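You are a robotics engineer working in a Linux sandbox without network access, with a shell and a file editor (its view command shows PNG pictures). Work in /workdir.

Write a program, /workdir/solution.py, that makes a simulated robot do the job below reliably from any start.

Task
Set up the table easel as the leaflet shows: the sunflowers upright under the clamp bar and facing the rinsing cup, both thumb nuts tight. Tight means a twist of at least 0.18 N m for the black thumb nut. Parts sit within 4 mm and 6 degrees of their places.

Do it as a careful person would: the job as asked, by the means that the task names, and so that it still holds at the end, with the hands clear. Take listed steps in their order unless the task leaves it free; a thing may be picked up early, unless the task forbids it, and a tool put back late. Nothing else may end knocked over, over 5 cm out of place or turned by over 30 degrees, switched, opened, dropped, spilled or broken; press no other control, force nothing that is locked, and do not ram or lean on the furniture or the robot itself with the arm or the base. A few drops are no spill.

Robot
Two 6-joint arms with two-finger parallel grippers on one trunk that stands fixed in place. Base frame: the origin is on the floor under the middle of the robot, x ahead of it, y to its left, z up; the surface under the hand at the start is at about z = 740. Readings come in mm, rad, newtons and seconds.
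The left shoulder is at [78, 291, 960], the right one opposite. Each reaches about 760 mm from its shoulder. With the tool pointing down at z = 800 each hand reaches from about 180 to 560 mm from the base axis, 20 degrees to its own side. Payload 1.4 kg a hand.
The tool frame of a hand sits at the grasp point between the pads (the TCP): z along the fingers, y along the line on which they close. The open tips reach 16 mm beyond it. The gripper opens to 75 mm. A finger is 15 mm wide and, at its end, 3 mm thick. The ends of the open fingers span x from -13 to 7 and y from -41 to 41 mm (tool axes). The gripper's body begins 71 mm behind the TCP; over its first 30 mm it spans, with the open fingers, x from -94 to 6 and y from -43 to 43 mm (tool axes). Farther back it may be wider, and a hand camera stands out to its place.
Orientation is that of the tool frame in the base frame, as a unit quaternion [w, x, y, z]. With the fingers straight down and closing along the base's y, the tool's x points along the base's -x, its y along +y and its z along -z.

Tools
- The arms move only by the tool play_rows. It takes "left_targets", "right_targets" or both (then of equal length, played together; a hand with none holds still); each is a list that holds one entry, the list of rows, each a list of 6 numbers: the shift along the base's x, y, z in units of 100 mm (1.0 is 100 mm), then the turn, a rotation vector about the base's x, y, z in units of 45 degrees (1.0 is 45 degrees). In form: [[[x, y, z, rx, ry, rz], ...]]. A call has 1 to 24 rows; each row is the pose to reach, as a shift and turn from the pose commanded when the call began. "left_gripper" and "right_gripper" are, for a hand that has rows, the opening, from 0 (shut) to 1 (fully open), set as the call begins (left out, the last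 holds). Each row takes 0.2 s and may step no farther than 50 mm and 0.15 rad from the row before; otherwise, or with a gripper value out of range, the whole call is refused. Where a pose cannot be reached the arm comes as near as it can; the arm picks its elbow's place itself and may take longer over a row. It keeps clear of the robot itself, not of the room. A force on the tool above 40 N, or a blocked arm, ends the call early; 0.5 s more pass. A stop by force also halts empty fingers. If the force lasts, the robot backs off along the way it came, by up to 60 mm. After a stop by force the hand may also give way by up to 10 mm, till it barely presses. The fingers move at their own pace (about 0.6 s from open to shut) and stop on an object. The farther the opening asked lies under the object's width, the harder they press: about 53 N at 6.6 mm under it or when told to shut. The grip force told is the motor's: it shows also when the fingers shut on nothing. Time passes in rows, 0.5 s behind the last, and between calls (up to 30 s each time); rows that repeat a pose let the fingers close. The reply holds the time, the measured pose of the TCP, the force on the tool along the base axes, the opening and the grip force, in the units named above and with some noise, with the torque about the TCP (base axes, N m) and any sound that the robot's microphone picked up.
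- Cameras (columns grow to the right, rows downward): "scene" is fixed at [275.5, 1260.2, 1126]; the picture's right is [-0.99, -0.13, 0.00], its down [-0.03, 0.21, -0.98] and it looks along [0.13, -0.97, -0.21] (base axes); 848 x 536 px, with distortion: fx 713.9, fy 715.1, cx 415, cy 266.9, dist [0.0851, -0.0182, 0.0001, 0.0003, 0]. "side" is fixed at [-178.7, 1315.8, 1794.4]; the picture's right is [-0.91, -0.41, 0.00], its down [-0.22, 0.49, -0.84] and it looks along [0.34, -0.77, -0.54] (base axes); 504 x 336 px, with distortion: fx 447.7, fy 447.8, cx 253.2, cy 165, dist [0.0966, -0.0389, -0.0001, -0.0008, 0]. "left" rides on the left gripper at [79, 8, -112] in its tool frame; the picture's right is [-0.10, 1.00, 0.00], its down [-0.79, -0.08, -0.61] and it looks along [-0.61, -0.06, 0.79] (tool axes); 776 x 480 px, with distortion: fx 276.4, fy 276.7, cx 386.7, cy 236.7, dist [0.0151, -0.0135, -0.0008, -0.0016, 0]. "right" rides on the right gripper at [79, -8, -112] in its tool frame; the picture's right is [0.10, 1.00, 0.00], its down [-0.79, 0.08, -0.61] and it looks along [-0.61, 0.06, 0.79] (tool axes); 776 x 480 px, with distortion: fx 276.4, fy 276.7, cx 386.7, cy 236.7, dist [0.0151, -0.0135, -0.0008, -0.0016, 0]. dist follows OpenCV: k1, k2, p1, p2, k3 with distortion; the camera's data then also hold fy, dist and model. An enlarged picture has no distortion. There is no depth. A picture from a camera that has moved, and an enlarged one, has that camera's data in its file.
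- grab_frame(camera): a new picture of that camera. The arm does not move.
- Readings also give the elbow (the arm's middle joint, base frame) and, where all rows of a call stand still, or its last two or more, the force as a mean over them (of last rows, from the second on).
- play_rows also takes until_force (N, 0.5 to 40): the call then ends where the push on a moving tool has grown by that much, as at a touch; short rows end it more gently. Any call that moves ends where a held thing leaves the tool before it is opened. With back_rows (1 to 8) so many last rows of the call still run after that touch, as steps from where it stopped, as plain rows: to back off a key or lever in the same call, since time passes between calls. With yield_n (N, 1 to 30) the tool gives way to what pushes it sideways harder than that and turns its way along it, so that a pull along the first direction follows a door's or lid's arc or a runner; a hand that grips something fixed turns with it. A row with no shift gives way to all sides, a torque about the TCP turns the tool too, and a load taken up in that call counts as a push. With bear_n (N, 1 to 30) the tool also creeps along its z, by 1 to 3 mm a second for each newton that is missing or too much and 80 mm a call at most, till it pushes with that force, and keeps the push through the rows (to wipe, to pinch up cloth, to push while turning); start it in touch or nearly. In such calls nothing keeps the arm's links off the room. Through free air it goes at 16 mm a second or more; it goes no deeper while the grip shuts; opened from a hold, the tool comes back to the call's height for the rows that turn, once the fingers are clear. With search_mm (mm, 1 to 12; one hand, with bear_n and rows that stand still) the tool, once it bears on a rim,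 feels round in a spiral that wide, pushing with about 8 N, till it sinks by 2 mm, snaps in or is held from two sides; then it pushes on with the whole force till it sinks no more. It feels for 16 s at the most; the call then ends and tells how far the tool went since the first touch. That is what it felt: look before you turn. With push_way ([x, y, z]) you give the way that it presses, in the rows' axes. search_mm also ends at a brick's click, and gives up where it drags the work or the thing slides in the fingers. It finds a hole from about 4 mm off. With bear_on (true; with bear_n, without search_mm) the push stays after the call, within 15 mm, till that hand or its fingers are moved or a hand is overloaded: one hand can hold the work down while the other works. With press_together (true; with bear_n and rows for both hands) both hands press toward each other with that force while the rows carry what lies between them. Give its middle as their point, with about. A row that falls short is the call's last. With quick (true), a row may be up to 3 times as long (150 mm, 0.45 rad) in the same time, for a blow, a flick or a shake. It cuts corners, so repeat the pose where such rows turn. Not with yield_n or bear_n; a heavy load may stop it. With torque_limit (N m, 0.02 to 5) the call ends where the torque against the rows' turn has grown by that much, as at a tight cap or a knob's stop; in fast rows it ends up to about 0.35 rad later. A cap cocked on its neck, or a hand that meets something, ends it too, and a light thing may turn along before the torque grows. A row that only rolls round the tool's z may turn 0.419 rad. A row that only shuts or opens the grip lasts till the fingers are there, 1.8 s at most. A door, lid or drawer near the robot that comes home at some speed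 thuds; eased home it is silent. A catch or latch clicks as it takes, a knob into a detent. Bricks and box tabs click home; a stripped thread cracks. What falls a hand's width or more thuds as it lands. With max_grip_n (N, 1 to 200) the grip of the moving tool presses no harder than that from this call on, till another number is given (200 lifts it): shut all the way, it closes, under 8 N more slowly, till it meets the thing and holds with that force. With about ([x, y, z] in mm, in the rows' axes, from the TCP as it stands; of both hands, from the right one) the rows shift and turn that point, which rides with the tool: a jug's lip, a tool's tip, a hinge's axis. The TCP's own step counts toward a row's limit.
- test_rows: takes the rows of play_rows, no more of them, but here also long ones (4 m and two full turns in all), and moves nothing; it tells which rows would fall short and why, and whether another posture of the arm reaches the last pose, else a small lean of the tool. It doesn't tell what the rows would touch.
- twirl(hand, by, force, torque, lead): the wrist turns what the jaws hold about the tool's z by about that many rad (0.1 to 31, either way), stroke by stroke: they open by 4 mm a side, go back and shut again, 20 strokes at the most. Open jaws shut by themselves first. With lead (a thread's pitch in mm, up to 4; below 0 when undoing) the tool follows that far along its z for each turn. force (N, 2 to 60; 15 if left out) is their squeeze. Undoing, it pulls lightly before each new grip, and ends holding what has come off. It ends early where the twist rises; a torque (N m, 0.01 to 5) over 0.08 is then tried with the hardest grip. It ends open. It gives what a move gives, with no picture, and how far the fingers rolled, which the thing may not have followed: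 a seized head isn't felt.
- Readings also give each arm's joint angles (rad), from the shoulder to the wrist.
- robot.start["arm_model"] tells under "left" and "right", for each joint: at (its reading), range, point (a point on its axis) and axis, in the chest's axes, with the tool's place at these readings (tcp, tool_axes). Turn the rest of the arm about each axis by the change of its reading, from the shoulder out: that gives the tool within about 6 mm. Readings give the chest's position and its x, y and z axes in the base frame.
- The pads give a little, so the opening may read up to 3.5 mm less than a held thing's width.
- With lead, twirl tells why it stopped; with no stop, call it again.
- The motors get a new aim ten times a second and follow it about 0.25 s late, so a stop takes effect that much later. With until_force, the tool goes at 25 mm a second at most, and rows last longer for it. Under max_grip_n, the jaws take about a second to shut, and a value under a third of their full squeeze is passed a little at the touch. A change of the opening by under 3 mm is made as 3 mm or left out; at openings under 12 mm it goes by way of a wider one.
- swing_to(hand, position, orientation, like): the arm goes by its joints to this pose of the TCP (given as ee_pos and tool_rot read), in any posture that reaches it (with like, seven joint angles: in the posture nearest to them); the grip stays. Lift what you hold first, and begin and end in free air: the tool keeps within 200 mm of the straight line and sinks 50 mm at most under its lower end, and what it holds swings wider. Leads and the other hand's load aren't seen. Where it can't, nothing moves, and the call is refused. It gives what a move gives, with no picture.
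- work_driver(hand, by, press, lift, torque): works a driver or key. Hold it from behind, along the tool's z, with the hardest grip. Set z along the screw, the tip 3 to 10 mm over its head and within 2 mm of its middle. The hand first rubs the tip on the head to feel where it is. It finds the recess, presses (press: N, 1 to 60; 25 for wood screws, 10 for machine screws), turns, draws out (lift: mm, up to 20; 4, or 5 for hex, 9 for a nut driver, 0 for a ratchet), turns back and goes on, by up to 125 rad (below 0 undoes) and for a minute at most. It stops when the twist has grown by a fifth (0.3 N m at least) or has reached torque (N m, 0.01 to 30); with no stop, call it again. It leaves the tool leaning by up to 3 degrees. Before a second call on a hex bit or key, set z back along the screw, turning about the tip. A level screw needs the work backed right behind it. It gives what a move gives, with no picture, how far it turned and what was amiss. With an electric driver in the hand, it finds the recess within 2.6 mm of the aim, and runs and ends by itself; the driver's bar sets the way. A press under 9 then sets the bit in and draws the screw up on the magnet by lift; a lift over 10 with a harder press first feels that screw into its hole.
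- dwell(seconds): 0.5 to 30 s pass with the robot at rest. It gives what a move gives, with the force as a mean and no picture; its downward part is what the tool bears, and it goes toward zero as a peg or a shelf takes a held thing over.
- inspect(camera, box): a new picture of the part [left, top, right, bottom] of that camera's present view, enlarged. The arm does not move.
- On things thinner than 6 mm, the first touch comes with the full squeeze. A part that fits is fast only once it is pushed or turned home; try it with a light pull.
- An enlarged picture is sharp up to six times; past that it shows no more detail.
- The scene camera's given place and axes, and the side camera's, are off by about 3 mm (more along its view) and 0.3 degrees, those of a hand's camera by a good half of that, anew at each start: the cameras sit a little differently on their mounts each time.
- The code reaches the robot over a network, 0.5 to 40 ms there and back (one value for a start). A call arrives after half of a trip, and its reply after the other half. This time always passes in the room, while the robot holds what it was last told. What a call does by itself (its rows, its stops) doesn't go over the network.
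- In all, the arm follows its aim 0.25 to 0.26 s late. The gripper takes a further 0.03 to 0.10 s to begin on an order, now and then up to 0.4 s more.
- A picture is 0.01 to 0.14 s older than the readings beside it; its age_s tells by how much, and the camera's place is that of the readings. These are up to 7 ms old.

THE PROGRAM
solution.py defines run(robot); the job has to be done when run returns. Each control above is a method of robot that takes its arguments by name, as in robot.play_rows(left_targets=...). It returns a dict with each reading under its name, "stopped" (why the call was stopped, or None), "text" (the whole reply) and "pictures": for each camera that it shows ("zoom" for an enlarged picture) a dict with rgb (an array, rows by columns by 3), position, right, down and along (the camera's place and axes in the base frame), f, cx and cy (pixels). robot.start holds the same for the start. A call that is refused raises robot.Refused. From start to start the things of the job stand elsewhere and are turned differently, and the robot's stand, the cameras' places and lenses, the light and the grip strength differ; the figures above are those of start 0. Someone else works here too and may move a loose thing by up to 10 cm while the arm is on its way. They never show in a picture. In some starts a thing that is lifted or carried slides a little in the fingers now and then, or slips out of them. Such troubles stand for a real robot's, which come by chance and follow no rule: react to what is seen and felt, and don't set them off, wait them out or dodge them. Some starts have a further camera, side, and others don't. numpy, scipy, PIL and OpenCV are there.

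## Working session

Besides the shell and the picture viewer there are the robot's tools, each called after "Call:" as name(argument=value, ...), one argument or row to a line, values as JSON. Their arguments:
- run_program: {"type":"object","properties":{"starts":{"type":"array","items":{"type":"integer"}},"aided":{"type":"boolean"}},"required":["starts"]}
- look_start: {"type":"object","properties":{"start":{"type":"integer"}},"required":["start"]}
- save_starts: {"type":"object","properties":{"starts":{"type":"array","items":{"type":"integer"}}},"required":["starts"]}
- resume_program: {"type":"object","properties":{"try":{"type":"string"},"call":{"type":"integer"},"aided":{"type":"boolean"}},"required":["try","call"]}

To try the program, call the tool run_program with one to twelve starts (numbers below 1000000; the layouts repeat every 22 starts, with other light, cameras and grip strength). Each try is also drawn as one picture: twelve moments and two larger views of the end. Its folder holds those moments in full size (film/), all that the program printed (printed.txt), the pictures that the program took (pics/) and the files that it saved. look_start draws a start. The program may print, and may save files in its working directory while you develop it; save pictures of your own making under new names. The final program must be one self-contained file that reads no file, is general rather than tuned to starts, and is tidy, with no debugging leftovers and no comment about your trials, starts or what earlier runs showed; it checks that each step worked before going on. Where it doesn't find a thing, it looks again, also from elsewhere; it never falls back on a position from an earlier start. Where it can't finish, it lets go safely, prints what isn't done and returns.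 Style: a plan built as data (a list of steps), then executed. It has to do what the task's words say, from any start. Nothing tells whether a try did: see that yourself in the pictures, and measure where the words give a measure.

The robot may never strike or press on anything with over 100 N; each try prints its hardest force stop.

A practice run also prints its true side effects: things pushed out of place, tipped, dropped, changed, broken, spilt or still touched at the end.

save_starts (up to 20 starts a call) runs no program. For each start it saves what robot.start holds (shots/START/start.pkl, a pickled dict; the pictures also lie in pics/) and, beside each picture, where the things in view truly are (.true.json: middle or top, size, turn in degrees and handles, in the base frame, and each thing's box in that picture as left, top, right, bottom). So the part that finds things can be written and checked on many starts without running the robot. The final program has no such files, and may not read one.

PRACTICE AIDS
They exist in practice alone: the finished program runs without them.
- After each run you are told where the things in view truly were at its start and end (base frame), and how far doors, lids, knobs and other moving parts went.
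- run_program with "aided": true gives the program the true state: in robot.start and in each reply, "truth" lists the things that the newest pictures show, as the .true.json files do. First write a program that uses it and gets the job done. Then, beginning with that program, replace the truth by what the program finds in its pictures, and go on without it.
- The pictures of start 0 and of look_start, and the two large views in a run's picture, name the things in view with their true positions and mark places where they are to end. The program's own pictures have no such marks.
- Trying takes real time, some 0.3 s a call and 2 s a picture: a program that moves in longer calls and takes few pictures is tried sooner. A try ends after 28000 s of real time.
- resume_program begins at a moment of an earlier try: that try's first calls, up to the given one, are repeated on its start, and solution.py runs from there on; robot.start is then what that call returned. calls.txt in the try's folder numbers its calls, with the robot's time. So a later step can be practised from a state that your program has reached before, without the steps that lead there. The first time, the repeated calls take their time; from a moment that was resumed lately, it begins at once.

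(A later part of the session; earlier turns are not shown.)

```bash
cd /workdir; diff -ru src_041 src | head -400
```

```text
diff -ru src_041/g_grasps.py src/g_grasps.py
--- src_041/g_grasps.py	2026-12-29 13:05:00.845728819 +0000
+++ src/g_grasps.py	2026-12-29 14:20:51.536203123 +0000
@@ -35,13 +35,6 @@
     return grounded(part, turned(T, turn, apply(T, part.shape.middle)))
 
 
-def surface(part, T, point):
-    """The point on a part's top that lies straight over a point within it."""
-    column = point + np.outer(np.arange(40.0, 0.0, -0.25), EZ)
-    inside = np.any([solid.distance(apply(inv(T), column)) < 0.1 for solid in part.shape.solids], axis=0)
-    return column[inside.argmax()]
-
-
 def grasp_pose(point, closing, down, lean):
     along = rot(closing * lean) @ down
     return pose(point, np.column_stack([np.cross(closing, along), closing, along])) @ pose(-PAD)
diff -ru src_041/h_plan.py src/h_plan.py
--- src_041/h_plan.py	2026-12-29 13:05:00.845785309 +0000
+++ src/h_plan.py	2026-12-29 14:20:51.537094475 +0000
@@ -2,11 +2,11 @@
 
 Hold = namedtuple("Hold", "hand index tool width tilt score")
 Carry = namedtuple("Carry", "part hold spot score")
-Haul = namedtuple("Haul", "part hand tools end score")
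+Shove = namedtuple("Shove", "part hand tools end score")
 LIFT, HOVER = 40.0, 14.0                           # mm over the table, and over the opening that a part goes into
 GAPE, SNUG = 20.0, 14.0                            # mm wider than a part that the fingers open, and so at the easel
 NOTCH, FIRST_STROKE, GOOD_STROKE = 15 * DEG, 4, 7  # strokes on a nut are counted in notches
-NONE, HAUL_COST, TILT_COST = -np.inf, 4.0, 6.4     # scores are 0 at best, and NONE where there is no way
+NONE, SHOVE_COST, TILT_COST = -np.inf, 4.0, 6.4    # scores are 0 at best, and NONE where there is no way
 UPRIGHT_BONUS = 2.0
 FINGERTIPS = np.array([(x, y, 16.0) for x in (-9, 7) for y in (-3.5, 3.5)])
 
@@ -68,14 +68,19 @@
     return first.reshape(tools.shape), turned(np.eye(4), T[:3, 0] * tilt, T[:3, 3]) @ tools
 
 
-def dragged(T, tip, pivot, step, count):
-    """The poses of a part that is dragged by one point, step by step, while it swings about another."""
-    poses, pivot = [T], apply(inv(T), pivot)
-    for k in range(count):
-        before, after = (apply(poses[-1], pivot) - tip - j * step for j in (k, k + 1))
-        swing = np.cross(unit(before), unit(after))[2] * EZ
-        poses.append(turned(shifted(poses[-1], step), swing, tip + (k + 1) * step))
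-    return np.array(poses)
+def swings(part, T):
+    """Pushes on the side of a long part that swing it about its far end: the fingertip's way, and the part's."""
+    sizes, middle = part.shape.hi - part.shape.lo, apply(T, part.shape.middle)
+    for end in np.outer((1, -1), T[:3, sizes.argmax()] * sizes.max()):
+        for sense in (1, -1):
+            ahead = sense * unit(np.cross(EZ, end))
+            turns = np.array([turned(np.eye(4), sense * k * 6 * DEG * EZ, middle - 0.45 * end) for k in range(11)])
+            side = middle + ((apply(T, part.shape.corners) - middle) @ ahead).min() * ahead
+            for share, run_up in ((0.35, 14.0), (0.35, 28.0), (0.17, 14.0), (0.17, 28.0)):
+                tip = np.r_[(side + share * end)[:2], TABLE + 3.0]
+                tips, starts = (apply(turns, point[None])[:, 0] for point in (tip, tip - run_up * ahead))
+                for n in (3, 5, 7, 9, 11):
+                    yield np.vstack([starts[0], tips[:n], starts[n - 1]]), turns[:n] @ T
 
 
 def varied(poses, scores, count):
@@ -203,7 +208,7 @@
         if access == NONE:
             return None
         move = (self.carry(part, T, scene, uses)
-                or best_of(self.clearing(part, T, scene, uses), self.haul(part, T, scene, uses)))
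+                or best_of(self.clearing(part, T, scene, uses), self.shove(part, T, scene, uses)))
         return move and move._replace(score=move.score + 2.5 * min(access + 1.5, 0.0))
 
     def carry(self, part, T, scene, uses):
@@ -300,38 +305,34 @@
             if first:
                 yield Carry(part, first, spot, min(first.score, onward.score) - relay_cost(part))
 
-    def haul(self, part, T, scene, uses):
-        """How a fingertip can press on one end of a long part and drag it to where it can be picked up."""
+    def shove(self, part, T, scene, uses):
+        """How a fingertip can push a long part round to where it can be picked up."""
         if part.kind in ("canvas", "nut", "cup"):
             return None
-        shape, plan, options = part.shape, FloorPlan(scene, self.rim), []
-        sizes, middle, flat = shape.hi - shape.lo, apply(T, shape.middle), levelled(part, T)
-        along, close = T[:3, sizes.argmax()] * sizes.max(), min(plan.room(shape, T[None], 99.0)[0], 8.0)
-        for end in (along, -along):
-            tip = surface(part, T, middle + 0.35 * end)
-            for step in turns_of(18)[:, :3, 0] * 10.0:
-                way = dragged(flat, tip, middle - 0.25 * end, step, 15)
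-                free = np.cumprod(plan.room(shape, way, overhang=15.0) >= close).sum() * (unit(end) @ unit(step) > -0.4)
-                options += [(tip + np.outer(range(n), step), way[n - 1]) for n in (5, 8, 12, 16) if n <= free]
+        shape, plan, flat = part.shape, FloorPlan(scene, self.rim), levelled(part, T)
+        close = min(plan.room(shape, T[None], 99.0)[0], 8.0)
+        options = [(tips, way[-1]) for tips, way in swings(part, flat) if plan.room(shape, way, 15.0).min() >= close]
         if not options:
             return None
         ends, tools = np.array([end for _, end in options]), GRASPS[part.kind].poses[self.lying(part, flat) == 0]
-        lengths = np.array([len(tips) for tips, _ in options])
-        guess = np.log(np.clip(plan.room(shape, ends, 15.0) / 50, 0.05, 1.0)) - lengths / 20
+        guess = np.log(np.clip(plan.room(shape, ends, 15.0) / 50, 0.05, 1.0)) - DICE.uniform(0, self.whim, len(ends))
         guess += np.max([ease(slack(self.world.joints(hand, ends[:, None] @ tools[:, k]))).max(1)
                          for hand in SIDE for k in range(tools.shape[1])], axis=0)
-        for k in np.argsort(-guess)[:min(40, (guess > NONE).sum())]:
-            hand, tools = self.stroking(options[k][0], {**scene, part: T})
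+        for k in np.argsort(-guess, kind="stable")[:min(60, (guess > NONE).sum())]:
+            hand, tools = self.stroking(options[k][0], {**scene, part: T}, scene, {**scene, part: ends[k]})
             onward = hand and self.carry(part, ends[k], scene, uses)
             if onward:
-                return Haul(part, hand, tools, ends[k], onward.score - HAUL_COST)
+                return Shove(part, hand, tools, ends[k], onward.score - SHOVE_COST)
         return None
 
-    def stroking(self, tips, scene):
-        """The hand, and its poses, in which the shut fingers' lowest corner best goes through these points."""
+    def stroking(self, tips, before, during, after):
+        """The hand, and its poses, in which the shut fingers' lowest corner best goes through these points.
+
+        It comes down to the first point in one scene, goes on in another and rises from the last in a third.
+        """
         best = NONE, None, None
         for hand in SIDE:
-            out, space = tips[0] - arm_base(hand), Space(self.world, hand, 0.0, scene=scene, alone=True)
+            out = tips[0] - arm_base(hand)
             bearing = math.atan2(out[1], out[0])
             turns = np.array([pose(R=tool_axes(bearing + heading * DEG, lean * DEG) @ rot(EZ * roll * DEG))
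                               for heading in range(-60, 61, 20) for lean in (10, 20, 30, 39, 47)
@@ -339,13 +340,15 @@
             corners = apply(turns, FINGERTIPS)
             turns[:, :3, 3] = -corners[np.arange(len(turns)), corners[..., 2].argmin(1)]
             tools = np.array([shifted(turns, tip) for tip in tips])
-            checked = np.concatenate([shifted(tools[::3], 5 * EZ), shifted(tools[[0, -1]], LIFT * EZ)])
-            q = self.world.joints(hand, checked)
-            scores = ease(slack(q).min(0)) - turns[:, 2, 2] - 0.2 * np.abs(q[0, :, 5])
-            for postures in q:
-                left = scores > best[0]
-                if left.any():
-                    scores[left] += roominess(space.clearance(postures[left]) - 2.5)
+            raised = self.world.joints(hand, shifted(tools[[0, -1]], LIFT * EZ))
+            q = self.world.joints(hand, shifted(tools, 4.0 * EZ))
+            scores = ease(slack(np.concatenate([q, raised])).min(0)) - turns[:, 2, 2] - 0.2 * np.abs(q[0, :, 5])
+            for scene, stages in ((before, (q[0], raised[0])), (after, (q[-1], raised[1])), (during, q[1:-1:2])):
+                space = Space(self.world, hand, 0.0, scene=scene, alone=True)
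+                for postures in stages:
+                    left = scores > best[0]
+                    if left.any():
+                        scores[left] += roominess(space.clearance(postures[left]) - 2.5)
             if scores.max() > best[0]:
                 best = scores.max(), hand, tools[:, scores.argmax()]
         return best[1:]
diff -ru src_041/h_site.py src/h_site.py
--- src_041/h_site.py	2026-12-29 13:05:00.846240120 +0000
+++ src/h_site.py	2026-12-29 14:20:51.537249235 +0000
@@ -91,7 +91,7 @@
             later, anyhow = {**planner.scene(part, *easel), **easel}, GRASPS[part.kind].worth - relay_cost(part)
             if max(planner.picks(hand, part, T, later).max() for hand in SIDE) < -1.0:
                 uses = {hand: np.maximum(use, anyhow) for hand, use in planner.uses(part, site, later).items()}
-                move = next(planner.relays(part, T, scene, uses, later), None) or planner.haul(part, T, scene, uses)
+                move = next(planner.relays(part, T, scene, uses, later), None) or planner.shove(part, T, scene, uses)
                 if move and move.score > self.rating(site, part.name) + 0.5:
                     return move
         return None
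diff -ru src_041/j_hands.py src/j_hands.py
--- src_041/j_hands.py	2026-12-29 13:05:00.845995570 +0000
+++ src/j_hands.py	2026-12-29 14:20:51.537603936 +0000
@@ -1,6 +1,6 @@
 # ---------------------------------------------------------------- handling the parts
 
-GRIP, HAUL_PRESS = dict(cup=18.0, canvas=30.0, nut=30.0), 5.0
+GRIP = dict(cup=18.0, canvas=30.0, nut=30.0)
 ASKEW = 5.0  # mm off the line to its place, at which a part is not in its opening but beside it
 PARKED = {hand: inverse(hand, pose((205, 500 * s, 975), tool_axes(0.95 * s, 0.25))) for hand, s in SIDE.items()}
 
@@ -219,35 +219,31 @@
         self.confirm([part], [hand, "scene"])
 
     def convey(self, move):
-        """Carry out a Haul or a Carry."""
-        if isinstance(move, Haul):
-            return self.haul(move)
+        """Carry out a Shove or a Carry."""
+        if isinstance(move, Shove):
+            return self.shove(move)
         self.pick(move.part, move.hold)
         if move.spot is not None:
             self.put_down(move.hold.hand, move.spot)
 
-    def haul(self, haul):
-        """Press a fingertip on a part and drag it over the table."""
-        world, part, hand, before = self.world, haul.part, haul.hand, self.world.place(haul.part)
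-        above = world.joints(hand, shifted(haul.tools[0], LIFT * EZ))
-        self.travel(hand, above, 0.0, then=world.joints(hand, haul.tools))
+    def shove(self, move):
+        """Set the shut fingers down beside a part and push it over the table."""
+        world, part, hand, before = self.world, move.part, move.hand, self.world.place(move.part)
+        above = world.joints(hand, shifted(move.tools[0], LIFT * EZ))
+        self.travel(hand, above, 0.0, then=world.joints(hand, move.tools))
         self.confirm([part], [hand, "scene"])
-        tip = min(apply(haul.tools[0], FINGERTIPS), key=lambda corner: corner[2])
-        shift = apply(world.place(part) @ inv(before), tip) - tip
+        tip = min(apply(move.tools[0], FINGERTIPS), key=lambda corner: corner[2])
+        shift = (apply(world.place(part) @ inv(before), tip) - tip) * (1, 1, 0)
         if np.linalg.norm(shift) > 18:
             raise Setback(f"the {part.kind} has moved")
-        tools = shifted(haul.tools, shift)
+        tools = shifted(move.tools, shift)
         self.slide(hand, shifted(tools[0], 4 * EZ), pace=0.3)
-        self.rig.settle(hand, shifted(tools[0], 3 * EZ), tip + shift, 2.0, 2.0, 2)
-        along = unit(tools[-1, :3, 3] - tools[0, :3, 3])
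-        stopped = (self.rig.bear(hand, tools[[0]], tip, -1.5 * EZ)
-                   or self.rig.bear(hand, tools[[0, 0]], tip, -HAUL_PRESS * EZ)
-                   or self.rig.bear(hand, tools, tip, HAUL_PRESS * (0.3 * along - EZ)))
-        self.rig.bear(hand, [world.tool(hand)], tip, np.zeros(3))
-        world.put(part, None, haul.end, doubt(20.0, 10.0))
+        self.rig.settle(hand, tools[0], tip + shift, 2.0, 2.0, 2)
+        stopped = self.rig.slide(hand, *tools[1:], pace=0.2)
+        world.put(part, None, move.end, doubt(20.0, 10.0))
         self.lose(part)
-        self.slide(hand, shifted(world.tool(hand), LIFT * EZ), pace=0.35, opening=GAPE)
-        self.check(hand, stopped)
+        self.slide(hand, shifted(world.tool(hand), LIFT * EZ), pace=0.35)
+        self.check(hand, stopped or self.rig.grip(hand, GAPE))
 
     def move_foot(self, hold, way):
         world, hand = self.world, hold.hand
```

```bash
cd /workdir; cat src/h_plan.py
```

```text
# ---------------------------------------------------------------- choosing grasps and places

Hold = namedtuple("Hold", "hand index tool width tilt score")
Carry = namedtuple("Carry", "part hold spot score")
Shove = namedtuple("Shove", "part hand tools end score")
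LIFT, HOVER = 40.0, 14.0                           # mm over the table, and over the opening that a part goes into
GAPE, SNUG = 20.0, 14.0                            # mm wider than a part that the fingers open, and so at the easel
NOTCH, FIRST_STROKE, GOOD_STROKE = 15 * DEG, 4, 7  # strokes on a nut are counted in notches
NONE, SHOVE_COST, TILT_COST = -np.inf, 4.0, 6.4    # scores are 0 at best, and NONE where there is no way
UPRIGHT_BONUS = 2.0
FINGERTIPS = np.array([(x, y, 16.0) for x in (-9, 7) for y in (-3.5, 3.5)])


def relay_cost(part):
    """How bad it is to put a part down on its way; the canvas would have to stand on its narrow edge."""
    return 9.0 if part.kind == "canvas" else 2.2


def best_of(*moves):
    return max(filter(None, moves), key=lambda move: move.score, default=None)


def only(part, hold):
    return (np.arange(len(GRASPS[part.kind].worth)) == hold.index)[:, None]


def rests(part, T):
    """How a part that lies as T may be put down: the same way, or nearer to upright if it has fallen over."""
    others = [grounded(part, pose(R=rot(turn))) for turn in RESTS[part.kind]]
    return [levelled(part, T)] + [rest for rest in others if rest[2, 2] > T[2, 2] + 0.5]


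def tilts(part):
    return np.array((0, 7, -7, 13, -13, 19, -19, 25, -25) if part.kind == "canvas" else (0,)) * DEG


def headroom(tilt):
    """How much higher a tipped canvas has to be lifted, since its block tips up with it."""
    return 65.0 * abs(tilt)


def backoff(T, distance):
    """Tool poses drawn back from a grasp, along the fingers and upward."""
    B, closing = T.copy(), T[..., :3, 1]
    B[..., :3, 3] += distance * unit(0.6 * (EZ - closing * closing[..., 2:]) - T[..., :3, 2])
    return B


def ease(room):
    """A score for a posture's distance from the arm's limits."""
    return np.where(room > 0.025, np.log(np.clip(room / 0.3, 0.02, 1.0)), NONE)


def roominess(gaps):
    return np.where(gaps > 1.5, 0.6 * np.log(np.clip(gaps / 5.5, 0.02, 1.0)), NONE)


def over_stroke(scores, notches):
    """For each turn of a round grasp: the worst score on a clockwise stroke of so many notches from there."""
    return np.min([np.roll(scores, k, axis=-1) for k in range(notches + 1)], axis=0)


def rocked(T, tools, tilt):
    """Grasps that meet a standing part at a slant, and the same once the part has been tipped to suit them."""
    pads, R = apply(tools.reshape(-1, 4, 4), PAD[None])[:, 0], rot(T[:3, 0] * tilt)
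    first = pose(R=R) @ tools.reshape(-1, 4, 4)
    first[:, :3, 3] += pads - pads @ R.T
    return first.reshape(tools.shape), turned(np.eye(4), T[:3, 0] * tilt, T[:3, 3]) @ tools


def swings(part, T):
    """Pushes on the side of a long part that swing it about its far end: the fingertip's way, and the part's."""
    sizes, middle = part.shape.hi - part.shape.lo, apply(T, part.shape.middle)
    for end in np.outer((1, -1), T[:3, sizes.argmax()] * sizes.max()):
        for sense in (1, -1):
            ahead = sense * unit(np.cross(EZ, end))
            turns = np.array([turned(np.eye(4), sense * k * 6 * DEG * EZ, middle - 0.45 * end) for k in range(11)])
            side = middle + ((apply(T, part.shape.corners) - middle) @ ahead).min() * ahead
            for share, run_up in ((0.35, 14.0), (0.35, 28.0), (0.17, 14.0), (0.17, 28.0)):
                tip = np.r_[(side + share * end)[:2], TABLE + 3.0]
                tips, starts = (apply(turns, point[None])[:, 0] for point in (tip, tip - run_up * ahead))
                for n in (3, 5, 7, 9, 11):
                    yield np.vstack([starts[0], tips[:n], starts[n - 1]]), turns[:n] @ T


def varied(poses, scores, count):
    """Up to so many poses on the table, the best first, leaving out those much like an earlier one."""
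    scores = scores.copy()
    for _ in range(count):
        if scores.max(initial=NONE) == NONE:
            return
        T = poses[scores.argmax()]
        yield T
        near = np.abs(poses[:, :2, 3] - T[:2, 3]).max(1) < 35
        scores[near & ((poses[:, :3, :3] * T[:3, :3]).sum((1, 2)) > 2.85)] = NONE


class FloorPlan:
    """The table from above: for each point, how far it is from the nearest thing and from the known rim."""

    CELL, CORNER, SIZE = 4.0, np.array([100.0, -800.0]), (400, 230)

    def __init__(self, scene, rim):
        free, table = np.ones(self.SIZE, np.uint8), np.zeros(self.SIZE, np.uint8)
        for part, T in scene.items():
            for solid in part.shape.solids:
                cv2.fillConvexPoly(free, cv2.convexHull(self.cells(apply(T, solid.corners))), 0)
        cv2.fillConvexPoly(table, cv2.convexHull(self.cells(rim)), 1)
        self.free = cv2.distanceTransform(free, cv2.DIST_L2, 5) * self.CELL
        self.outside = cv2.distanceTransform(1 - table, cv2.DIST_L2, 5) * self.CELL

    def cells(self, P):
        cells = np.rint((P[..., :2] - self.CORNER) / self.CELL)
        return np.clip(cells, 0, np.array(self.SIZE[::-1]) - 1).astype(np.int32)

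    def room(self, shape, poses, overhang=0.0):
        """The gap around a part for an array of poses; negative where it may not be on the table."""
        i, j = np.moveaxis(self.cells(apply(poses, shape.skin[::1 + len(shape.skin) // 400])), -1, 0)
        return np.where(self.outside[j, i].max(1) > overhang, -1.0, self.free[j, i].min(1))


class Planner:
    """Chooses grasps and moves; `whim` varies the choice after failed tries."""

    def __init__(self, world):
        self.world, self.rim, self.whim = world, None, 0.0
        self.fits = {name: self.fitting_grasps(name) for name in SEATS}

    def scene(self, *without):
        """The poses of all that stands on the table, but for these parts and what sits on them."""
        world = self.world
        return {part: world.place(part) for part in world.present()
                if not world.carrier(part) and part not in without and part.parent not in without}

    def assembled(self, site, name):
        """The easel at a site, as it stands before the named part goes on."""
        parts, names = self.world.parts, list(SEATS)
        return {parts["foot"]: site, **{parts[n]: site @ SEATS[n].pose for n in names[:names.index(name)]}}

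    def fitting_grasps(self, name):
        """Which grasps leave the hand clear of the easel as the part goes on."""
        part, seat, site = self.world.parts[name], SEATS[name], flat_pose(0, 0, 0)
        grasps, scene = GRASPS[part.kind], self.assembled(site, name)
        gaps = np.zeros(grasps.poses.shape[:2])
        for width in np.unique(grasps.widths):
            tools = (site @ seat.pose @ grasps.poses[grasps.widths == width]).reshape(-1, 4, 4)
            space = Space(self.world, "left", width + GAPE / 2, scene=scene, alone=True, trunk=False)
            gaps[grasps.widths == width] = space.hand_clearance(tools).reshape(-1, gaps.shape[1])
        return gaps > 1.5

    def holds(self, hand, part, T, scene, rise=LIFT, among=True, tilt=0.0, gape=GAPE):
        """Scores [grasp, symmetry] for taking hold of a part at T and raising it, or for the reverse.

        Less room will do once the part is in hand, or after failed tries.
        """
        grasps, daring = GRASPS[part.kind], float(bool(self.whim or self.world.carrier(part)))
        (tools, gripped), rise = rocked(T, T @ grasps.poses, tilt), rise + headroom(tilt)
        stages = [tools, backoff(tools, 25.0), backoff(tools, 55.0),
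                  shifted(gripped, rise / 2 * EZ), shifted(gripped, rise * EZ)]
        q = self.world.joints(hand, np.array(stages))
        scores = np.where(among, ease(slack(q).min(0) + 0.02 * daring), NONE)
        for width in np.unique(grasps.widths):
            gaps = np.full(scores.shape, 40.0)
            around = Space(self.world, hand, min(width + gape, 75.0), scene={**scene, part: T}, alone=True)
            lifting = Space(self.world, hand, width, scene=scene, alone=True)
            for postures, space in zip(q, [around] * 3 + [lifting] * 2):
                left = (scores > NONE) & (gaps > 1.5) & (grasps.widths == width)[:, None]
                if left.any():
                    gaps[left] = np.minimum(gaps[left], space.clearance(postures[left]) + daring)
            scores = scores + roominess(gaps)
        return scores - DICE.uniform(0.0, self.whim, (len(scores), 1))

    def seat_scores(self, hand, part, site, scene, among):
        """Scores [grasp, symmetry] for putting the part in its place."""
        seat, scene = SEATS[part.name], {**scene, **self.assembled(site, part.name)}
        rise, among = seat.mouths[0][0] + HOVER, self.fits[part.name] & among
        scores = self.holds(hand, part, site @ seat.pose, scene, rise, among, gape=SNUG)
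        return (over_stroke(scores, FIRST_STROKE) if part.kind == "nut" else scores) + GRASPS[part.kind].worth[:, None]

    def uses(self, part, site, scene):
        """For each hand: what each grasp that the part offers on the table is good for at its place."""
        T = self.world.place(part)
        offered = np.any([self.lying(part, rest) == 0 for rest in [T, *rests(part, T)]], axis=0)[:, None]
        return {hand: self.seat_scores(hand, part, site, scene, offered).max(1) for hand in SIDE}

    def picks(self, hand, part, T, scene):
        """For each grasp, the best score for picking a part up by it."""
        return np.max([self.holds(hand, part, T, scene, tilt=tilt).max(1) - TILT_COST * abs(tilt)
                       for tilt in tilts(part)], axis=0)

    def best_hold(self, part, T, scene, uses):
        """The best way to pick a part up, given for each hand what each grasp is good for."""
        grasps, best = GRASPS[part.kind], None
        for tilt in tilts(part):
            for hand, use in uses.items():
                use = use - TILT_COST * abs(tilt)
                if use.max() > (best.score if best else NONE):
                    scores = self.holds(hand, part, T, scene, among=(use > NONE)[:, None], tilt=tilt) + use[:, None]
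                    g, k = np.unravel_index(scores.argmax(), scores.shape)
                    if scores[g, k] > (best.score if best else NONE):
                        best = Hold(hand, g, grasps.poses[g, k], grasps.widths[g], tilt, scores[g, k])
        return best

    def transfer(self, part, site, scene):
        """The first move in getting a part to its place, if any; it scores less where the place is barely in reach."""
        T, uses = self.world.place(part), self.uses(part, site, scene)
        access = max(use.max() for use in uses.values())
        if access == NONE:
            return None
        move = (self.carry(part, T, scene, uses)
                or best_of(self.clearing(part, T, scene, uses), self.shove(part, T, scene, uses)))
        return move and move._replace(score=move.score + 2.5 * min(access + 1.5, 0.0))

    def carry(self, part, T, scene, uses):
        """How to pick a part up, and where on the table to put it first (None: it goes straight to its place)."""
        hold = self.best_hold(part, T, scene, uses)
        straight = hold and Carry(part, hold, None, hold.score)
        if hold and hold.score > max(use.max() for use in uses.values()) - relay_cost(part):
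            return straight
        return best_of(straight, next(self.relays(part, T, scene, uses), None))

    def clearing(self, part, T, scene, uses):
        """A Carry that takes one of the later parts out of this one's way."""
        names, parts = list(SEATS), self.world.parts
        for other in sorted((parts[name] for name in names[names.index(part.name) + 1:]), key=relay_cost):
            rest = {p: place for p, place in scene.items() if p is not other}
            near = other.sure and other in scene and np.linalg.norm((scene[other] - T)[:3, 3]) < 400
            if near and self.carry(part, T, rest, uses):
                anyhow = dict.fromkeys(SIDE, GRASPS[other.kind].worth)
                for move in self.relays(other, scene[other], {**rest, part: T}, anyhow):
                    onward = self.carry(part, T, {**rest, other: move.spot}, uses)
                    if onward:
                        return move._replace(score=move.score + onward.score)
        return None

    def regrip(self, part, seat, scene):
        """A hold on a part that is on its way down to its seat, by which to take it there."""
        grasps, T = GRASPS[part.kind], self.world.place(part)
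        scores = np.array([sum(self.holds(hand, part, place, scene, 10.0, gape=SNUG) for place in (T, seat))
                           for hand in SIDE]) + grasps.worth[:, None]
        if scores.max() == NONE:
            return None
        h, g, k = np.unravel_index(scores.argmax(), scores.shape)
        return Hold(list(SIDE)[h], g, grasps.poses[g, k], grasps.widths[g], 0.0, scores.max())

    def stroke(self, part, height):
        """The hold from which a nut is turned best, and how far (rad) it can be turned clockwise from there."""
        grasps, lengths, site = GRASPS["nut"], range(2, 14), self.world.place(self.world.parts["foot"])
        seat = site @ shifted(SEATS[part.name].pose, height * EZ)
        scene = {**self.scene(part), **self.assembled(site, part.name)}
        scores = np.array([self.holds(hand, part, seat, scene, 1.0, gape=SNUG) for hand in SIDE])
        runs = np.array([over_stroke(scores, n) + 2.0 * math.log(n) for n in lengths]) + grasps.worth[:, None]
        if runs.max() == NONE:
            raise Setback("neither hand can turn the nut")
        n, h, g, k = np.unravel_index(runs.argmax(), runs.shape)
        return Hold(list(SIDE)[h], g, grasps.poses[g, k], grasps.widths[g], 0.0, runs.max()), lengths[n] * NOTCH

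    def aside(self, hold, part):
        """A free spot on the table where a held part can be put down as it lay."""
        scene, grasps = self.scene(), GRASPS[part.kind]
        spots, room = self.spots(part, part.rest, scene)
        room = room + ease(slack(self.world.joints(hold.hand, spots[:, None] @ grasps.poses[hold.index]))).max(1)
        for spot in spots[np.argsort(-room)[:20]]:
            if self.holds(hold.hand, part, spot, scene, among=only(part, hold)).max() > NONE:
                return spot
        return part.rest

    def spots(self, part, rest, *scenes):
        """Free poses on the table for a part that lies as in `rest`, and a score for the room around each."""
        rest = levelled(part, rest)
        turns = (0,) if part.kind in ("nut", "cup") and abs(rest[2, 2]) > 0.7 else range(0, 360, 20)
        poses = np.array([flat_pose(x, y, a * DEG)
                          for x in range(300, 600, 30) for y in range(-420, 421, 30) for a in turns])
        poses = poses @ shifted(rest, -np.r_[apply(rest, part.shape.middle)[:2], TABLE])
        room = np.min([FloorPlan(scene, self.rim).room(part.shape, poses, overhang=12.0) for scene in scenes], axis=0)
        return poses[room > 18], np.log(np.minimum(room[room > 18] / 70, 1.0))

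    def reach(self, part, poses, scores):
        """For an array of a part's poses: the best that the joints make of the grasps, given each hand's scores."""
        grasps, legs = GRASPS[part.kind], [np.full(len(poses), NONE)]
        for hand, score in scores.items():
            for g in np.argsort(-score)[:min(16, (score > NONE).sum())]:
                legs.append(ease(slack(self.world.joints(hand, poses[:, None] @ grasps.poses[g]))).max(1) + score[g])
        return np.max(legs, axis=0)

    def lying(self, part, T):
        """For each grasp: 0 if the hand stays clear of the table in it, else NONE."""
        space, tools = Space(self.world, "left", 50.0, scene={}, alone=True, trunk=False), T @ GRASPS[part.kind].poses
        return np.where(space.hand_clearance(tools.reshape(-1, 4, 4)).reshape(len(tools), -1).max(1) > 1.5, 0.0, NONE)

    def relays(self, part, T, scene, uses, later=None):
        """Carries, the likeliest first, to spots from which the part can go to its place, now or in a later scene."""
        worth, options = GRASPS[part.kind].worth, []
        picks = {hand: self.picks(hand, part, T, scene) + worth for hand in SIDE}
        for rest in rests(part, T):
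            (spots, guess), lying = self.spots(part, rest, scene, *[later] if later else []), self.lying(part, rest)
            for scores in (picks, uses):
                guess += self.reach(part, spots, {hand: score + lying for hand, score in scores.items()})
            options.append((spots, guess + UPRIGHT_BONUS * rest[2, 2]))
        for spot in varied(*map(np.concatenate, zip(*options)), 25):
            onward = self.best_hold(part, spot, later or scene, uses)
            first = onward and self.best_hold(part, T, scene, {
                hand: self.holds(hand, part, spot, scene, among=(picks[hand] > NONE)[:, None]).max(1) + worth
                for hand in SIDE})
            if first:
                yield Carry(part, first, spot, min(first.score, onward.score) - relay_cost(part))

    def shove(self, part, T, scene, uses):
        """How a fingertip can push a long part round to where it can be picked up."""
        if part.kind in ("canvas", "nut", "cup"):
            return None
        shape, plan, flat = part.shape, FloorPlan(scene, self.rim), levelled(part, T)
        close = min(plan.room(shape, T[None], 99.0)[0], 8.0)
        options = [(tips, way[-1]) for tips, way in swings(part, flat) if plan.room(shape, way, 15.0).min() >= close]
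        if not options:
            return None
        ends, tools = np.array([end for _, end in options]), GRASPS[part.kind].poses[self.lying(part, flat) == 0]
        guess = np.log(np.clip(plan.room(shape, ends, 15.0) / 50, 0.05, 1.0)) - DICE.uniform(0, self.whim, len(ends))
        guess += np.max([ease(slack(self.world.joints(hand, ends[:, None] @ tools[:, k]))).max(1)
                         for hand in SIDE for k in range(tools.shape[1])], axis=0)
        for k in np.argsort(-guess, kind="stable")[:min(60, (guess > NONE).sum())]:
            hand, tools = self.stroking(options[k][0], {**scene, part: T}, scene, {**scene, part: ends[k]})
            onward = hand and self.carry(part, ends[k], scene, uses)
            if onward:
                return Shove(part, hand, tools, ends[k], onward.score - SHOVE_COST)
        return None

    def stroking(self, tips, before, during, after):
        """The hand, and its poses, in which the shut fingers' lowest corner best goes through these points.

        It comes down to the first point in one scene, goes on in another and rises from the last in a third.
        """
        best = NONE, None, None
        for hand in SIDE:
            out = tips[0] - arm_base(hand)
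            bearing = math.atan2(out[1], out[0])
            turns = np.array([pose(R=tool_axes(bearing + heading * DEG, lean * DEG) @ rot(EZ * roll * DEG))
                              for heading in range(-60, 61, 20) for lean in (10, 20, 30, 39, 47)
                              for roll in (0, -45, 45, -90, 90)])
            corners = apply(turns, FINGERTIPS)
            turns[:, :3, 3] = -corners[np.arange(len(turns)), corners[..., 2].argmin(1)]
            tools = np.array([shifted(turns, tip) for tip in tips])
            raised = self.world.joints(hand, shifted(tools[[0, -1]], LIFT * EZ))
            q = self.world.joints(hand, shifted(tools, 4.0 * EZ))
            scores = ease(slack(np.concatenate([q, raised])).min(0)) - turns[:, 2, 2] - 0.2 * np.abs(q[0, :, 5])
            for scene, stages in ((before, (q[0], raised[0])), (after, (q[-1], raised[1])), (during, q[1:-1:2])):
                space = Space(self.world, hand, 0.0, scene=scene, alone=True)
                for postures in stages:
                    left = scores > best[0]
                    if left.any():
                        scores[left] += roominess(space.clearance(postures[left]) - 2.5)
            if scores.max() > best[0]:
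                best = scores.max(), hand, tools[:, scores.argmax()]
        return best[1:]
```

```bash
cd /workdir; cat src/j_hands.py
```

```text
# ---------------------------------------------------------------- handling the parts

GRIP = dict(cup=18.0, canvas=30.0, nut=30.0)
ASKEW = 5.0  # mm off the line to its place, at which a part is not in its opening but beside it
PARKED = {hand: inverse(hand, pose((205, 500 * s, 975), tool_axes(0.95 * s, 0.25))) for hand, s in SIDE.items()}


class Hands:
    """Takes, carries, fits and lets go of parts, and raises a Setback wherever that does not work out."""

    def __init__(self, rig, eyes, planner):
        self.rig, self.eyes, self.planner, self.world = rig, eyes, planner, rig.world
        self.foot, self.grips = self.world.parts["foot"], {}

    def space(self, hand, opening=0.0):
        world = self.world
        load = [part for part in world.present() if world.carrier(part) == hand]
        return Space(world, hand, max(opening, world.opening[hand]),
                     load=[(part.shape, inv(world.tool(hand)) @ world.place(part)) for part in load])

    def check(self, hand, stopped):
        """Raise if the held part is gone or the move was cut short."""
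        part = self.world.held(hand)
        if part and self.world.opening[hand] < self.grips[hand].width - 6:
            self.rig.grip(hand, self.grips[hand].width + SNUG)
            self.lose(part)
            raise Setback(f"the {part.kind} slipped out of the fingers")
        if stopped:
            raise Setback(f"the {hand} arm stopped: {stopped}")

    def lose(self, part):
        """A part is not where it was thought to be: it has fallen along its way down, or lies somewhere else."""
        world, T = self.world, self.world.place(part)
        part.last, part.fitted = T[:3, 3], False
        if part is self.foot:
            world.put(part, None, flat_pose(*T[:2, 3], yaw_of(T)), doubt((5, 5, 0.05), (0.02, 0.02, 3)))
        elif isinstance(part.parent, str) and self.engaged(part, 25.0):
            world.attach(part, self.foot)
        elif part.parent is not None:
            part.parent, part.local, part.dropped = None, None, True
        part.sure = False

    def confirm(self, parts, cameras, points=None):
        missing = self.eyes.watch(parts, cameras, points)
        for part in missing:
            if part.parent is None:
                self.lose(part)
        if missing:
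            raise Setback(f"the {missing[0].kind} is not where it was expected")

    def heed(self):
        """Raise if one of the other loose parts has not shown in its place in the last pictures."""
        for part in self.world.present():
            if part.sure and part.misses > 1 and part.parent is None and part.kind in GRASPS:
                self.lose(part)
                raise Setback(f"the {part.kind} has been moved")

    # Through free air

    def travel(self, hand, q, opening=None, then=()):
        """Go to a posture; the other arm first gets out of its way, and of the postures that follow."""
        space = self.space(hand, opening or 0.0)
        way = space.route(self.world.q[hand], q) if space.gap_to_other(np.array([q, *then])).min() > 25 else None
        if way is None:
            self.park(OTHER[hand])
            way = self.space(hand, opening or 0.0).route(self.world.q[hand], q, 4000)
        self.go(hand, way, opening)

    def go(self, hand, way, opening=None):
        if way is None:
            raise Setback(f"the {hand} arm has no free way")
        for q in way[1:]:
            self.check(hand, self.rig.follow(hand, [q], 0.7 if self.world.held(hand) else 1.0, opening=opening))

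    def park(self, hand):
        if not np.allclose(self.world.q[hand], PARKED[hand], atol=0.1):
            self.go(hand, self.space(hand).route(self.world.q[hand], PARKED[hand], 4000))

    def slide(self, hand, *targets, **options):
        self.check(hand, self.rig.slide(hand, *targets, **options))

    # Taking and letting go

    def pads(self, hand):
        return self.world.tool(hand) @ pose(PAD)

    def grasp(self, part, hold):
        """Go to a part, looking at it on the way, and shut the fingers on it."""
        world, hand, before = self.world, hold.hand, self.world.place(part)

        def aim(distance):
            T = world.place(part)
            if np.linalg.norm(apply(T, part.shape.corners) - apply(before, part.shape.corners), axis=1).max() > 18:
                raise Setback(f"the {part.kind} has moved")
            return backoff(rocked(T, T @ hold.tool, hold.tilt)[0], distance)

        opening = min(hold.width + (GAPE + 40 * abs(hold.tilt) if part.parent is None else SNUG), 75.0)
        self.travel(hand, world.joints(hand, aim(55.0)), opening, then=[world.joints(hand, aim(0.0))])
        self.confirm([part], [hand, "scene"])
        self.heed()
        self.slide(hand, aim(20.0))
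        self.confirm([part], [hand], around(apply(aim(0.0), PAD), 90))
        self.slide(hand, aim(10.0), aim(1.5), pace=0.3)
        self.rig.settle(hand, aim(0.0), apply(aim(0.0), PAD), 1.2, 1.2, 3)
        if hold.tilt:
            T = world.place(part)
            gripped = rocked(T, T @ hold.tool, hold.tilt)[1]
            self.rig.bear(hand, [between(aim(0.0), gripped, s) for s in np.linspace(0.1, 1, 10)],
                          T[:3, 3], np.zeros(3), opening=0.0, max_grip_n=6.0)
            part.local = turned(T, T[:3, 0] * hold.tilt, T[:3, 3])
            world.loosen(part, doubt(3.0, 4.0))
        self.shut(part, hold)

    def squeeze(self, hand, width, force):
        """Shut the fingers; tells whether they came to rest on something of this width."""
        for _ in range(4):
            self.rig.grip(hand, 0.0, max_grip_n=force)
            excess = self.world.opening[hand] - width
            if excess < 0.7 and self.rig.reply[hand + "_grasp_force"] > 0.6 * min(force, 40.0):
                break
        return -5.0 < excess < 2.5

    def shut(self, part, hold, force=None):
        world, hand = self.world, hold.hand
        if not self.squeeze(hand, hold.width, force or GRIP.get(part.kind, 200.0)):
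            self.rig.grip(hand, min(hold.width + GAPE, 75.0))
            self.withdraw(hand)
            raise Setback(f"the fingers did not get hold of the {part.kind}")
        self.grips[hand], part.fitted, part.dropped = hold, False, False
        part.rest = part.local if part.parent is None else part.rest
        world.attach(part, hand)
        world.loosen(part, doubt((0.7, 2.0, 0.7), (1.5, 1.0, 1.5)), self.pads(hand))
        world.assume(part, hand, inv(hold.tool), self.pads(hand), doubt((30, 0.3, 30), (0.4, 30, 0.3)))

    def review(self, hand, cameras, size, points=None, others=()):
        """Look how the held part sits; it may have slid between the pads by about `size` mm or degrees."""
        part = self.world.held(hand)
        self.world.loosen(part, doubt((size, 0.05, size), (0.1, size, 0.1)), self.pads(hand))
        self.confirm([part, *others], cameras, points)

    def pick(self, part, hold):
        self.grasp(part, hold)
        up = self.world.place(part)[:3, 2] if hold.tilt else EZ
        T = shifted(self.world.tool(hold.hand), 18 * up)
        self.slide(hold.hand, T, shifted(T, (LIFT + headroom(hold.tilt) - 18) * EZ), pace=0.3)
        if part.kind == "canvas":
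            self.world.loosen(self.world.parts["block"], doubt((6, 6, 0), (0, 0, 3)))
        self.review(hold.hand, [hold.hand, "scene"], 2.0)

    def open(self, hand, width):
        """Ease the push and open the fingers a little wider than the thing between them."""
        T = self.world.tool(hand)
        self.rig.bear(hand, [T], T[:3, 3], np.zeros(3))
        self.rig.grip(hand, min(width + SNUG, 75.0))

    def release(self, hand, parent):
        """Let go of the held part and draw back."""
        world, part = self.world, self.world.held(hand)
        self.open(hand, self.grips[hand].width)
        world.attach(part, parent)
        world.loosen(part, doubt(1.0, 1.0))
        self.withdraw(hand)
        return part

    def withdraw(self, hand):
        T = self.world.tool(hand)
        ways = [backoff(T, 55.0), shifted(T, -55 * T[:3, 2]), shifted(T, 55 * EZ),
                backoff(T, 28.0), shifted(T, -28 * T[:3, 2])]
        q = self.world.joints(hand, np.array([[between(T, B, s) for s in (0.15, 0.3, 0.6, 1.0)] for B in ways]))
        gaps = self.space(hand).clearance(q.reshape(-1, 6)).reshape(len(ways), -1)
        scores = (np.minimum(gaps.min(1), 4.0) + 0.1 * np.minimum(gaps[:, -1], 20.0)
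                  + 100 * np.minimum(slack(q).min(1), 0.0))
        self.slide(hand, ways[np.argmax(scores - 0.1 * np.arange(len(ways)))], pace=0.35)

    def orient(self, hand, scores):
        """Give the held part the one of its equivalent frames that scores best where it is going."""
        part, hold = self.world.held(hand), self.grips[hand]
        if scores[hold.index].max() == NONE:
            raise Setback(f"the {part.kind} cannot be taken to its place as it is held")
        tool = GRASPS[part.kind].poses[hold.index, scores[hold.index].argmax()]
        self.world.relabel(part, hold.tool @ inv(tool))
        self.grips[hand] = hold._replace(tool=tool)

    def put_down(self, hand, spot):
        """Set the held part on the table."""
        world, part = self.world, self.world.held(hand)
        scene, grip = self.planner.scene(), self.grips[hand]
        self.orient(hand, self.planner.holds(hand, part, spot, scene, among=only(part, grip)))
        above, down = (world.joints(hand, shifted(spot, height * EZ) @ inv(part.local)) for height in (LIFT, 0.0))
        self.travel(hand, above, then=[down])
        self.review(hand, [hand, "scene"], 3.0)
        self.heed()
        self.slide(hand, shifted(spot, 7 * EZ) @ inv(part.local), pace=0.4)
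        self.rig.settle(hand, shifted(spot, 5 * EZ) @ inv(part.local), spot[:3, 3], 1.5, 0.8, 2)
        self.touch_down(hand, spot)
        self.let_stand(hand, spot)

    def touch_down(self, hand, spot):
        part = self.world.held(hand)
        for _ in range(10):
            height = self.world.place(part)[2, 3] - spot[2, 3]
            poses = [shifted(spot, (height - k) * EZ) @ inv(part.local) for k in (1.5, 3.0)]
            self.check(hand, self.rig.bear(hand, poses, spot[:3, 3], -1.0 * EZ * (height < 2)))
            now = self.world.place(part)[2, 3] - spot[2, 3]
            if now < -4 or now < 1.5 and height - now < 1.0:
                break
        if now > 5:
            self.slide(hand, shifted(self.world.tool(hand), LIFT / 2 * EZ), pace=0.3)
            raise Setback(f"something lies under the {part.kind}")

    def let_stand(self, hand, spot):
        """Let go of a part that stands on the table as `spot` does, and look where it is."""
        world, part = self.world, self.release(hand, None)
        T, middle = world.place(part), pose(apply(world.place(part), part.shape.middle))
        level = turned(spot, rotvec(T[:3, :3] @ spot[:3, :3].T) * EZ, spot[:3, 3])
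        level[:2, 3] += (middle[:3, 3] - apply(level, part.shape.middle))[:2]
        world.put(part, None, level, np.zeros(6))
        world.loosen(part, doubt((3, 3, 0.05), (0.02, 0.02, 2)), middle)
        self.confirm([part], [hand, "scene"])

    def convey(self, move):
        """Carry out a Shove or a Carry."""
        if isinstance(move, Shove):
            return self.shove(move)
        self.pick(move.part, move.hold)
        if move.spot is not None:
            self.put_down(move.hold.hand, move.spot)

    def shove(self, move):
        """Set the shut fingers down beside a part and push it over the table."""
        world, part, hand, before = self.world, move.part, move.hand, self.world.place(move.part)
        above = world.joints(hand, shifted(move.tools[0], LIFT * EZ))
        self.travel(hand, above, 0.0, then=world.joints(hand, move.tools))
        self.confirm([part], [hand, "scene"])
        tip = min(apply(move.tools[0], FINGERTIPS), key=lambda corner: corner[2])
        shift = (apply(world.place(part) @ inv(before), tip) - tip) * (1, 1, 0)
        if np.linalg.norm(shift) > 18:
            raise Setback(f"the {part.kind} has moved")
        tools = shifted(move.tools, shift)
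        self.slide(hand, shifted(tools[0], 4 * EZ), pace=0.3)
        self.rig.settle(hand, tools[0], tip + shift, 2.0, 2.0, 2)
        stopped = self.rig.slide(hand, *tools[1:], pace=0.2)
        world.put(part, None, move.end, doubt(20.0, 10.0))
        self.lose(part)
        self.slide(hand, shifted(world.tool(hand), LIFT * EZ), pace=0.35)
        self.check(hand, stopped or self.rig.grip(hand, GAPE))

    def move_foot(self, hold, way):
        world, hand = self.world, hold.hand
        above = world.joints(hand, backoff(way[0] @ hold.tool, 55.0))
        self.travel(hand, above, then=world.joints(hand, way @ hold.tool))
        self.grasp(self.foot, hold)
        lifted = way[1, 2, 3] > TABLE + 1
        heights = [2.0] * (len(way) - 2) + [8.0 if lifted else 2.0]
        targets = [shifted(T, height * EZ) @ inv(self.foot.local) for T, height in zip(way[1:], heights)]
        self.slide(hand, *targets, pace=0.35)
        if lifted:
            self.review(hand, [hand, "scene"], 3.0)
            self.touch_down(hand, way[-1])
        self.let_stand(hand, way[-1])

    # Fitting a part

    def seat(self, part, height=0.0):
        """The pose that a part should have at a height above its place, going by what it rests on."""
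        world, seat, site = self.world, SEATS[part.name], self.world.place(self.foot)
        T = site @ shifted(seat.pose, height * EZ)
        if seat.bases == ("foot",):
            return T
        moves = [world.place(world.parts[name]) @ inv(site @ SEATS[name].pose) for name in seat.bases]
        if len(moves) == 1:
            return moves[0] @ T
        a, b = (apply(move @ T, x * EX) for move, x in zip(moves, (-POST_X, POST_X)))
        return pose((a + b) / 2, rot(EZ * np.cross(T[:3, 0], unit(b - a))[2]) @ T[:3, :3])

    def height(self, part):
        return (inv(self.seat(part)) @ self.world.place(part))[2, 3]

    def misfit(self, part, height=None):
        """How far (mm) and how askew (degrees) a part is from the line to its place, or from one height on it."""
        D = inv(self.seat(part, self.height(part) if height is None else height)) @ self.world.place(part)
        turn = math.acos(min(D[2, 2], 1.0)) if part.kind in ("nut", "cup") else np.linalg.norm(rotvec(D[:3, :3]))
        return np.linalg.norm(D[:3, 3]), turn / DEG

    def engaged(self, part, above=0.0):
        """Whether a part is in line with its place and below the first opening on its way, or so far above it."""
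        if part is self.foot:
            return False
        shift, turn = self.misfit(part)
        return shift < 9 and turn < 12 and -8 < self.height(part) < SEATS[part.name].mouths[0][0] + above

    def caught(self, part):
        """Whether a part is so far down its way that it would stay in it when let go of."""
        if not self.engaged(part) or self.misfit(part)[0] > ASKEW:
            return False
        mouth = min(mouth for mouth, play in SEATS[part.name].mouths if play)
        return self.height(part) < mouth - (0.7 if part.kind == "nut" else min(mouth / 3, 8.0))

    def aim(self, part, height, sideways=(0, 0), yaw=0.0):
        return self.seat(part, height) @ pose((*sideways, 0), rot(EZ * yaw)) @ inv(part.local)

    def focus(self, part, height):
        """Points around the spot where a part meets what it goes on."""
        half = np.clip(part.shape.hi[0] + 25, 50, 110)
        return apply(self.seat(part, height), [(x, y, z) for x in (-half, half) for y in (-40, 40) for z in (-55, 60)])

    def bases(self, part):
        return [self.world.parts[name] for name in SEATS[part.name].bases]

    def disturb(self, size):
        """Allow that the easel has been pushed about by so many millimetres."""
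        self.world.loosen(self.foot, doubt((size, size, 0.05), (0.05 * size, 0.05 * size, size / 2)))
        self.world.sway(0.15 * min(size, 2.0))

    def examine(self, hand, part, size):
        """Look from all sides how the held part stands to its place; either may have moved by about `size`."""
        self.disturb(size)
        self.review(hand, self.eyes.fixed[:1] + [OTHER[hand], hand] + self.eyes.fixed[1:], size,
                    self.focus(part, self.height(part)), [self.foot])

    def prospects(self, hand):
        """Scores [grasp, symmetry] for taking the held part to its place as it is held."""
        part = self.world.held(hand)
        site, grip = self.world.place(self.foot), self.grips[hand]
        return self.planner.seat_scores(hand, part, site, self.planner.scene(), only(part, grip))

    def bring(self, hand):
        """Carry the held part over its place, with the other hand's camera set to watch."""
        world, part = self.world, self.world.held(hand)
        self.orient(hand, self.prospects(hand))
        top, turns = SEATS[part.name].mouths[0][0], (0.0, 0.5, 1.0) if part.kind == "nut" else (0.0,)
        down = world.joints(hand, np.array([self.aim(part, top + HOVER), self.aim(part, top / 2)]
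                                           + [self.aim(part, 0.0, yaw=-turn * FIRST_STROKE * NOTCH) for turn in turns]))
        if slack(down).min() < 0:
            raise Setback(f"the {part.kind} cannot be taken to its place as it is held")
        higher = world.joints(hand, np.array([self.aim(part, top + h) for h in (32, 24)]))
        self.travel(hand, next((q for q in higher if slack(q) > 0.02), down[0]), then=down)
        self.station(OTHER[hand], part, down)
        self.examine(hand, part, 3.0)

    def station(self, hand, part, keep_clear):
        points = self.focus(part, SEATS[part.name].mouths[0][0] - 10)
        for q in self.eyes.best_viewpoints(hand, points, part, self.bases(part), keep_clear):
            way = self.space(hand).route(self.world.q[hand], q)
            if way:
                return self.go(hand, way)

    def align(self, hand, part, mouth, play):
        """Stop just above an opening and set the part over it."""
        if self.height(part) > mouth + 7:
            self.slide(hand, self.aim(part, mouth + 7), pace=0.3)
        self.examine(hand, part, 0.7)
        self.rig.settle(hand, self.aim(part, mouth + 3.5), self.seat(part, mouth + 3.5)[:3, 3], play * 1.3, 0.5, 4)
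        self.check(hand, None)

    def sink(self, hand, part, end, step, patience=7):
        """Lower the part to a height, working it round where it catches; tells whether it got there."""
        stalls, lowest = 0, self.height(part)
        for _ in range(20 + int(lowest - end) // 3):
            height = self.height(part)
            if height < end + 0.7 or stalls and end == 0 and lowest < 2.5:
                return True
            if stalls == patience:
                break
            goal = lowest - (2.5 if stalls else np.clip(lowest - end, 2.5, step))
            if stalls:
                angles, radius = np.arange(8) * math.pi / 4 * (-1) ** stalls, min(1.2 + 0.6 * stalls, 3.2)
                poses = [self.aim(part, goal, (radius * math.cos(a), radius * math.sin(a)),
                                  0.4 * radius * DEG * math.sin(1.5 * a)) for a in angles]
            else:
                poses = [self.aim(part, h) for h in np.linspace(height, goal, 3)[1:-1]]
            poses.append(self.aim(part, goal))
            self.check(hand, self.rig.bear(hand, poses, self.seat(part, height)[:3, 3], -min(stalls, 4) * EZ))
            stalls = stalls + 1 if lowest - self.height(part) < max(0.3 * (lowest - goal), 1.2 * bool(stalls)) else 0
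            lowest = min(lowest, self.height(part))
            if stalls in (2, 4, 6):
                self.examine(hand, part, 1.5)
                lowest = self.height(part)
                if self.misfit(part)[0] > ASKEW:
                    break
        return False

    def insert(self, hand):
        part = self.world.held(hand)
        for mouth, play in SEATS[part.name].mouths:
            if self.height(part) > mouth - 4:
                if play:
                    self.align(hand, part, mouth, play)
                if not (self.sink(hand, part, mouth + 3, 10.0) and self.sink(hand, part, max(mouth - 5, 0), 2.5)):
                    raise Setback(f"the {part.kind} does not go in")
        if not self.sink(hand, part, 0, 10.0):
            raise Setback(f"the {part.kind} does not go all the way down")
        home = self.aim(part, self.height(part) - 2)
        self.check(hand, self.rig.bear(hand, [home] * 2, self.seat(part)[:3, 3], -4.0 * EZ))

    def lift_out(self, hand):
        """Raise the held part clear of its place: held straight or, if the wrist cannot do that, as it was taken."""
        part = self.world.held(hand)
        heights = np.linspace(self.height(part), SEATS[part.name].mouths[0][0] + HOVER, 4)[1:]
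        seats = np.array([self.seat(part, height) for height in heights])
        straight = slack(self.world.joints(hand, seats @ inv(part.local))).min() > 0
        self.slide(hand, *seats @ (inv(part.local) if straight else self.grips[hand].tool), pace=0.25)

    def suppose(self, part, height):
        """Take a part to be on its way down at about this height, with the play that it has there."""
        self.world.put(part, self.foot, inv(self.world.place(self.foot)) @ self.seat(part, height), np.zeros(6))
        play = doubt((3.0, 0.6, 2.0), (2.0, 0.5, 0.5)) if part.kind == "canvas" else doubt((0.6, 0.6, 2.0), 0.9)
        self.world.loosen(part, play, self.seat(part, height + min(part.shape.middle[2], 20.0)))

    def inspect(self, part, cameras):
        """Look whether a part that has been let go of sits in its place."""
        self.suppose(part, 0.0)
        self.disturb(1.5)
        if self.eyes.watch([self.foot, part], cameras, self.focus(part, 0.0)):
            part.sure = False
            raise Setback(f"the {part.kind} does not show in its place")
        if part.kind == "canvas" and facing(self.world, part, self.eyes.views) < 0:
            raise Setback("the sunflowers face away from the cup's recess")
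        shift, turn = self.misfit(part, min(self.height(part), 0.0))
        part.fitted = shift < 3.0 and turn < 4.0
        if not part.fitted:
            raise Setback(f"the {part.kind} sits {shift:.0f} mm and {turn:.0f} degrees off its place")

    def trace(self, part):
        """Look along a part's way down for where it has come to rest."""
        top = SEATS[part.name].mouths[0][0]
        self.disturb(3.0)
        points = np.vstack([self.focus(part, 0.0), self.focus(part, top)])
        self.confirm([self.foot], self.eyes.fixed + list(SIDE), points)
        heights, backing = np.linspace(0, top, int(top / 7) + 2), []
        for height in heights:
            self.suppose(part, height)
            backing.append(sum(self.eyes.backing(part)) * (1.0 if height else 1.05))
        self.suppose(part, heights[np.argmax(backing)])
        part.sure = self.eyes.accept(part)
```

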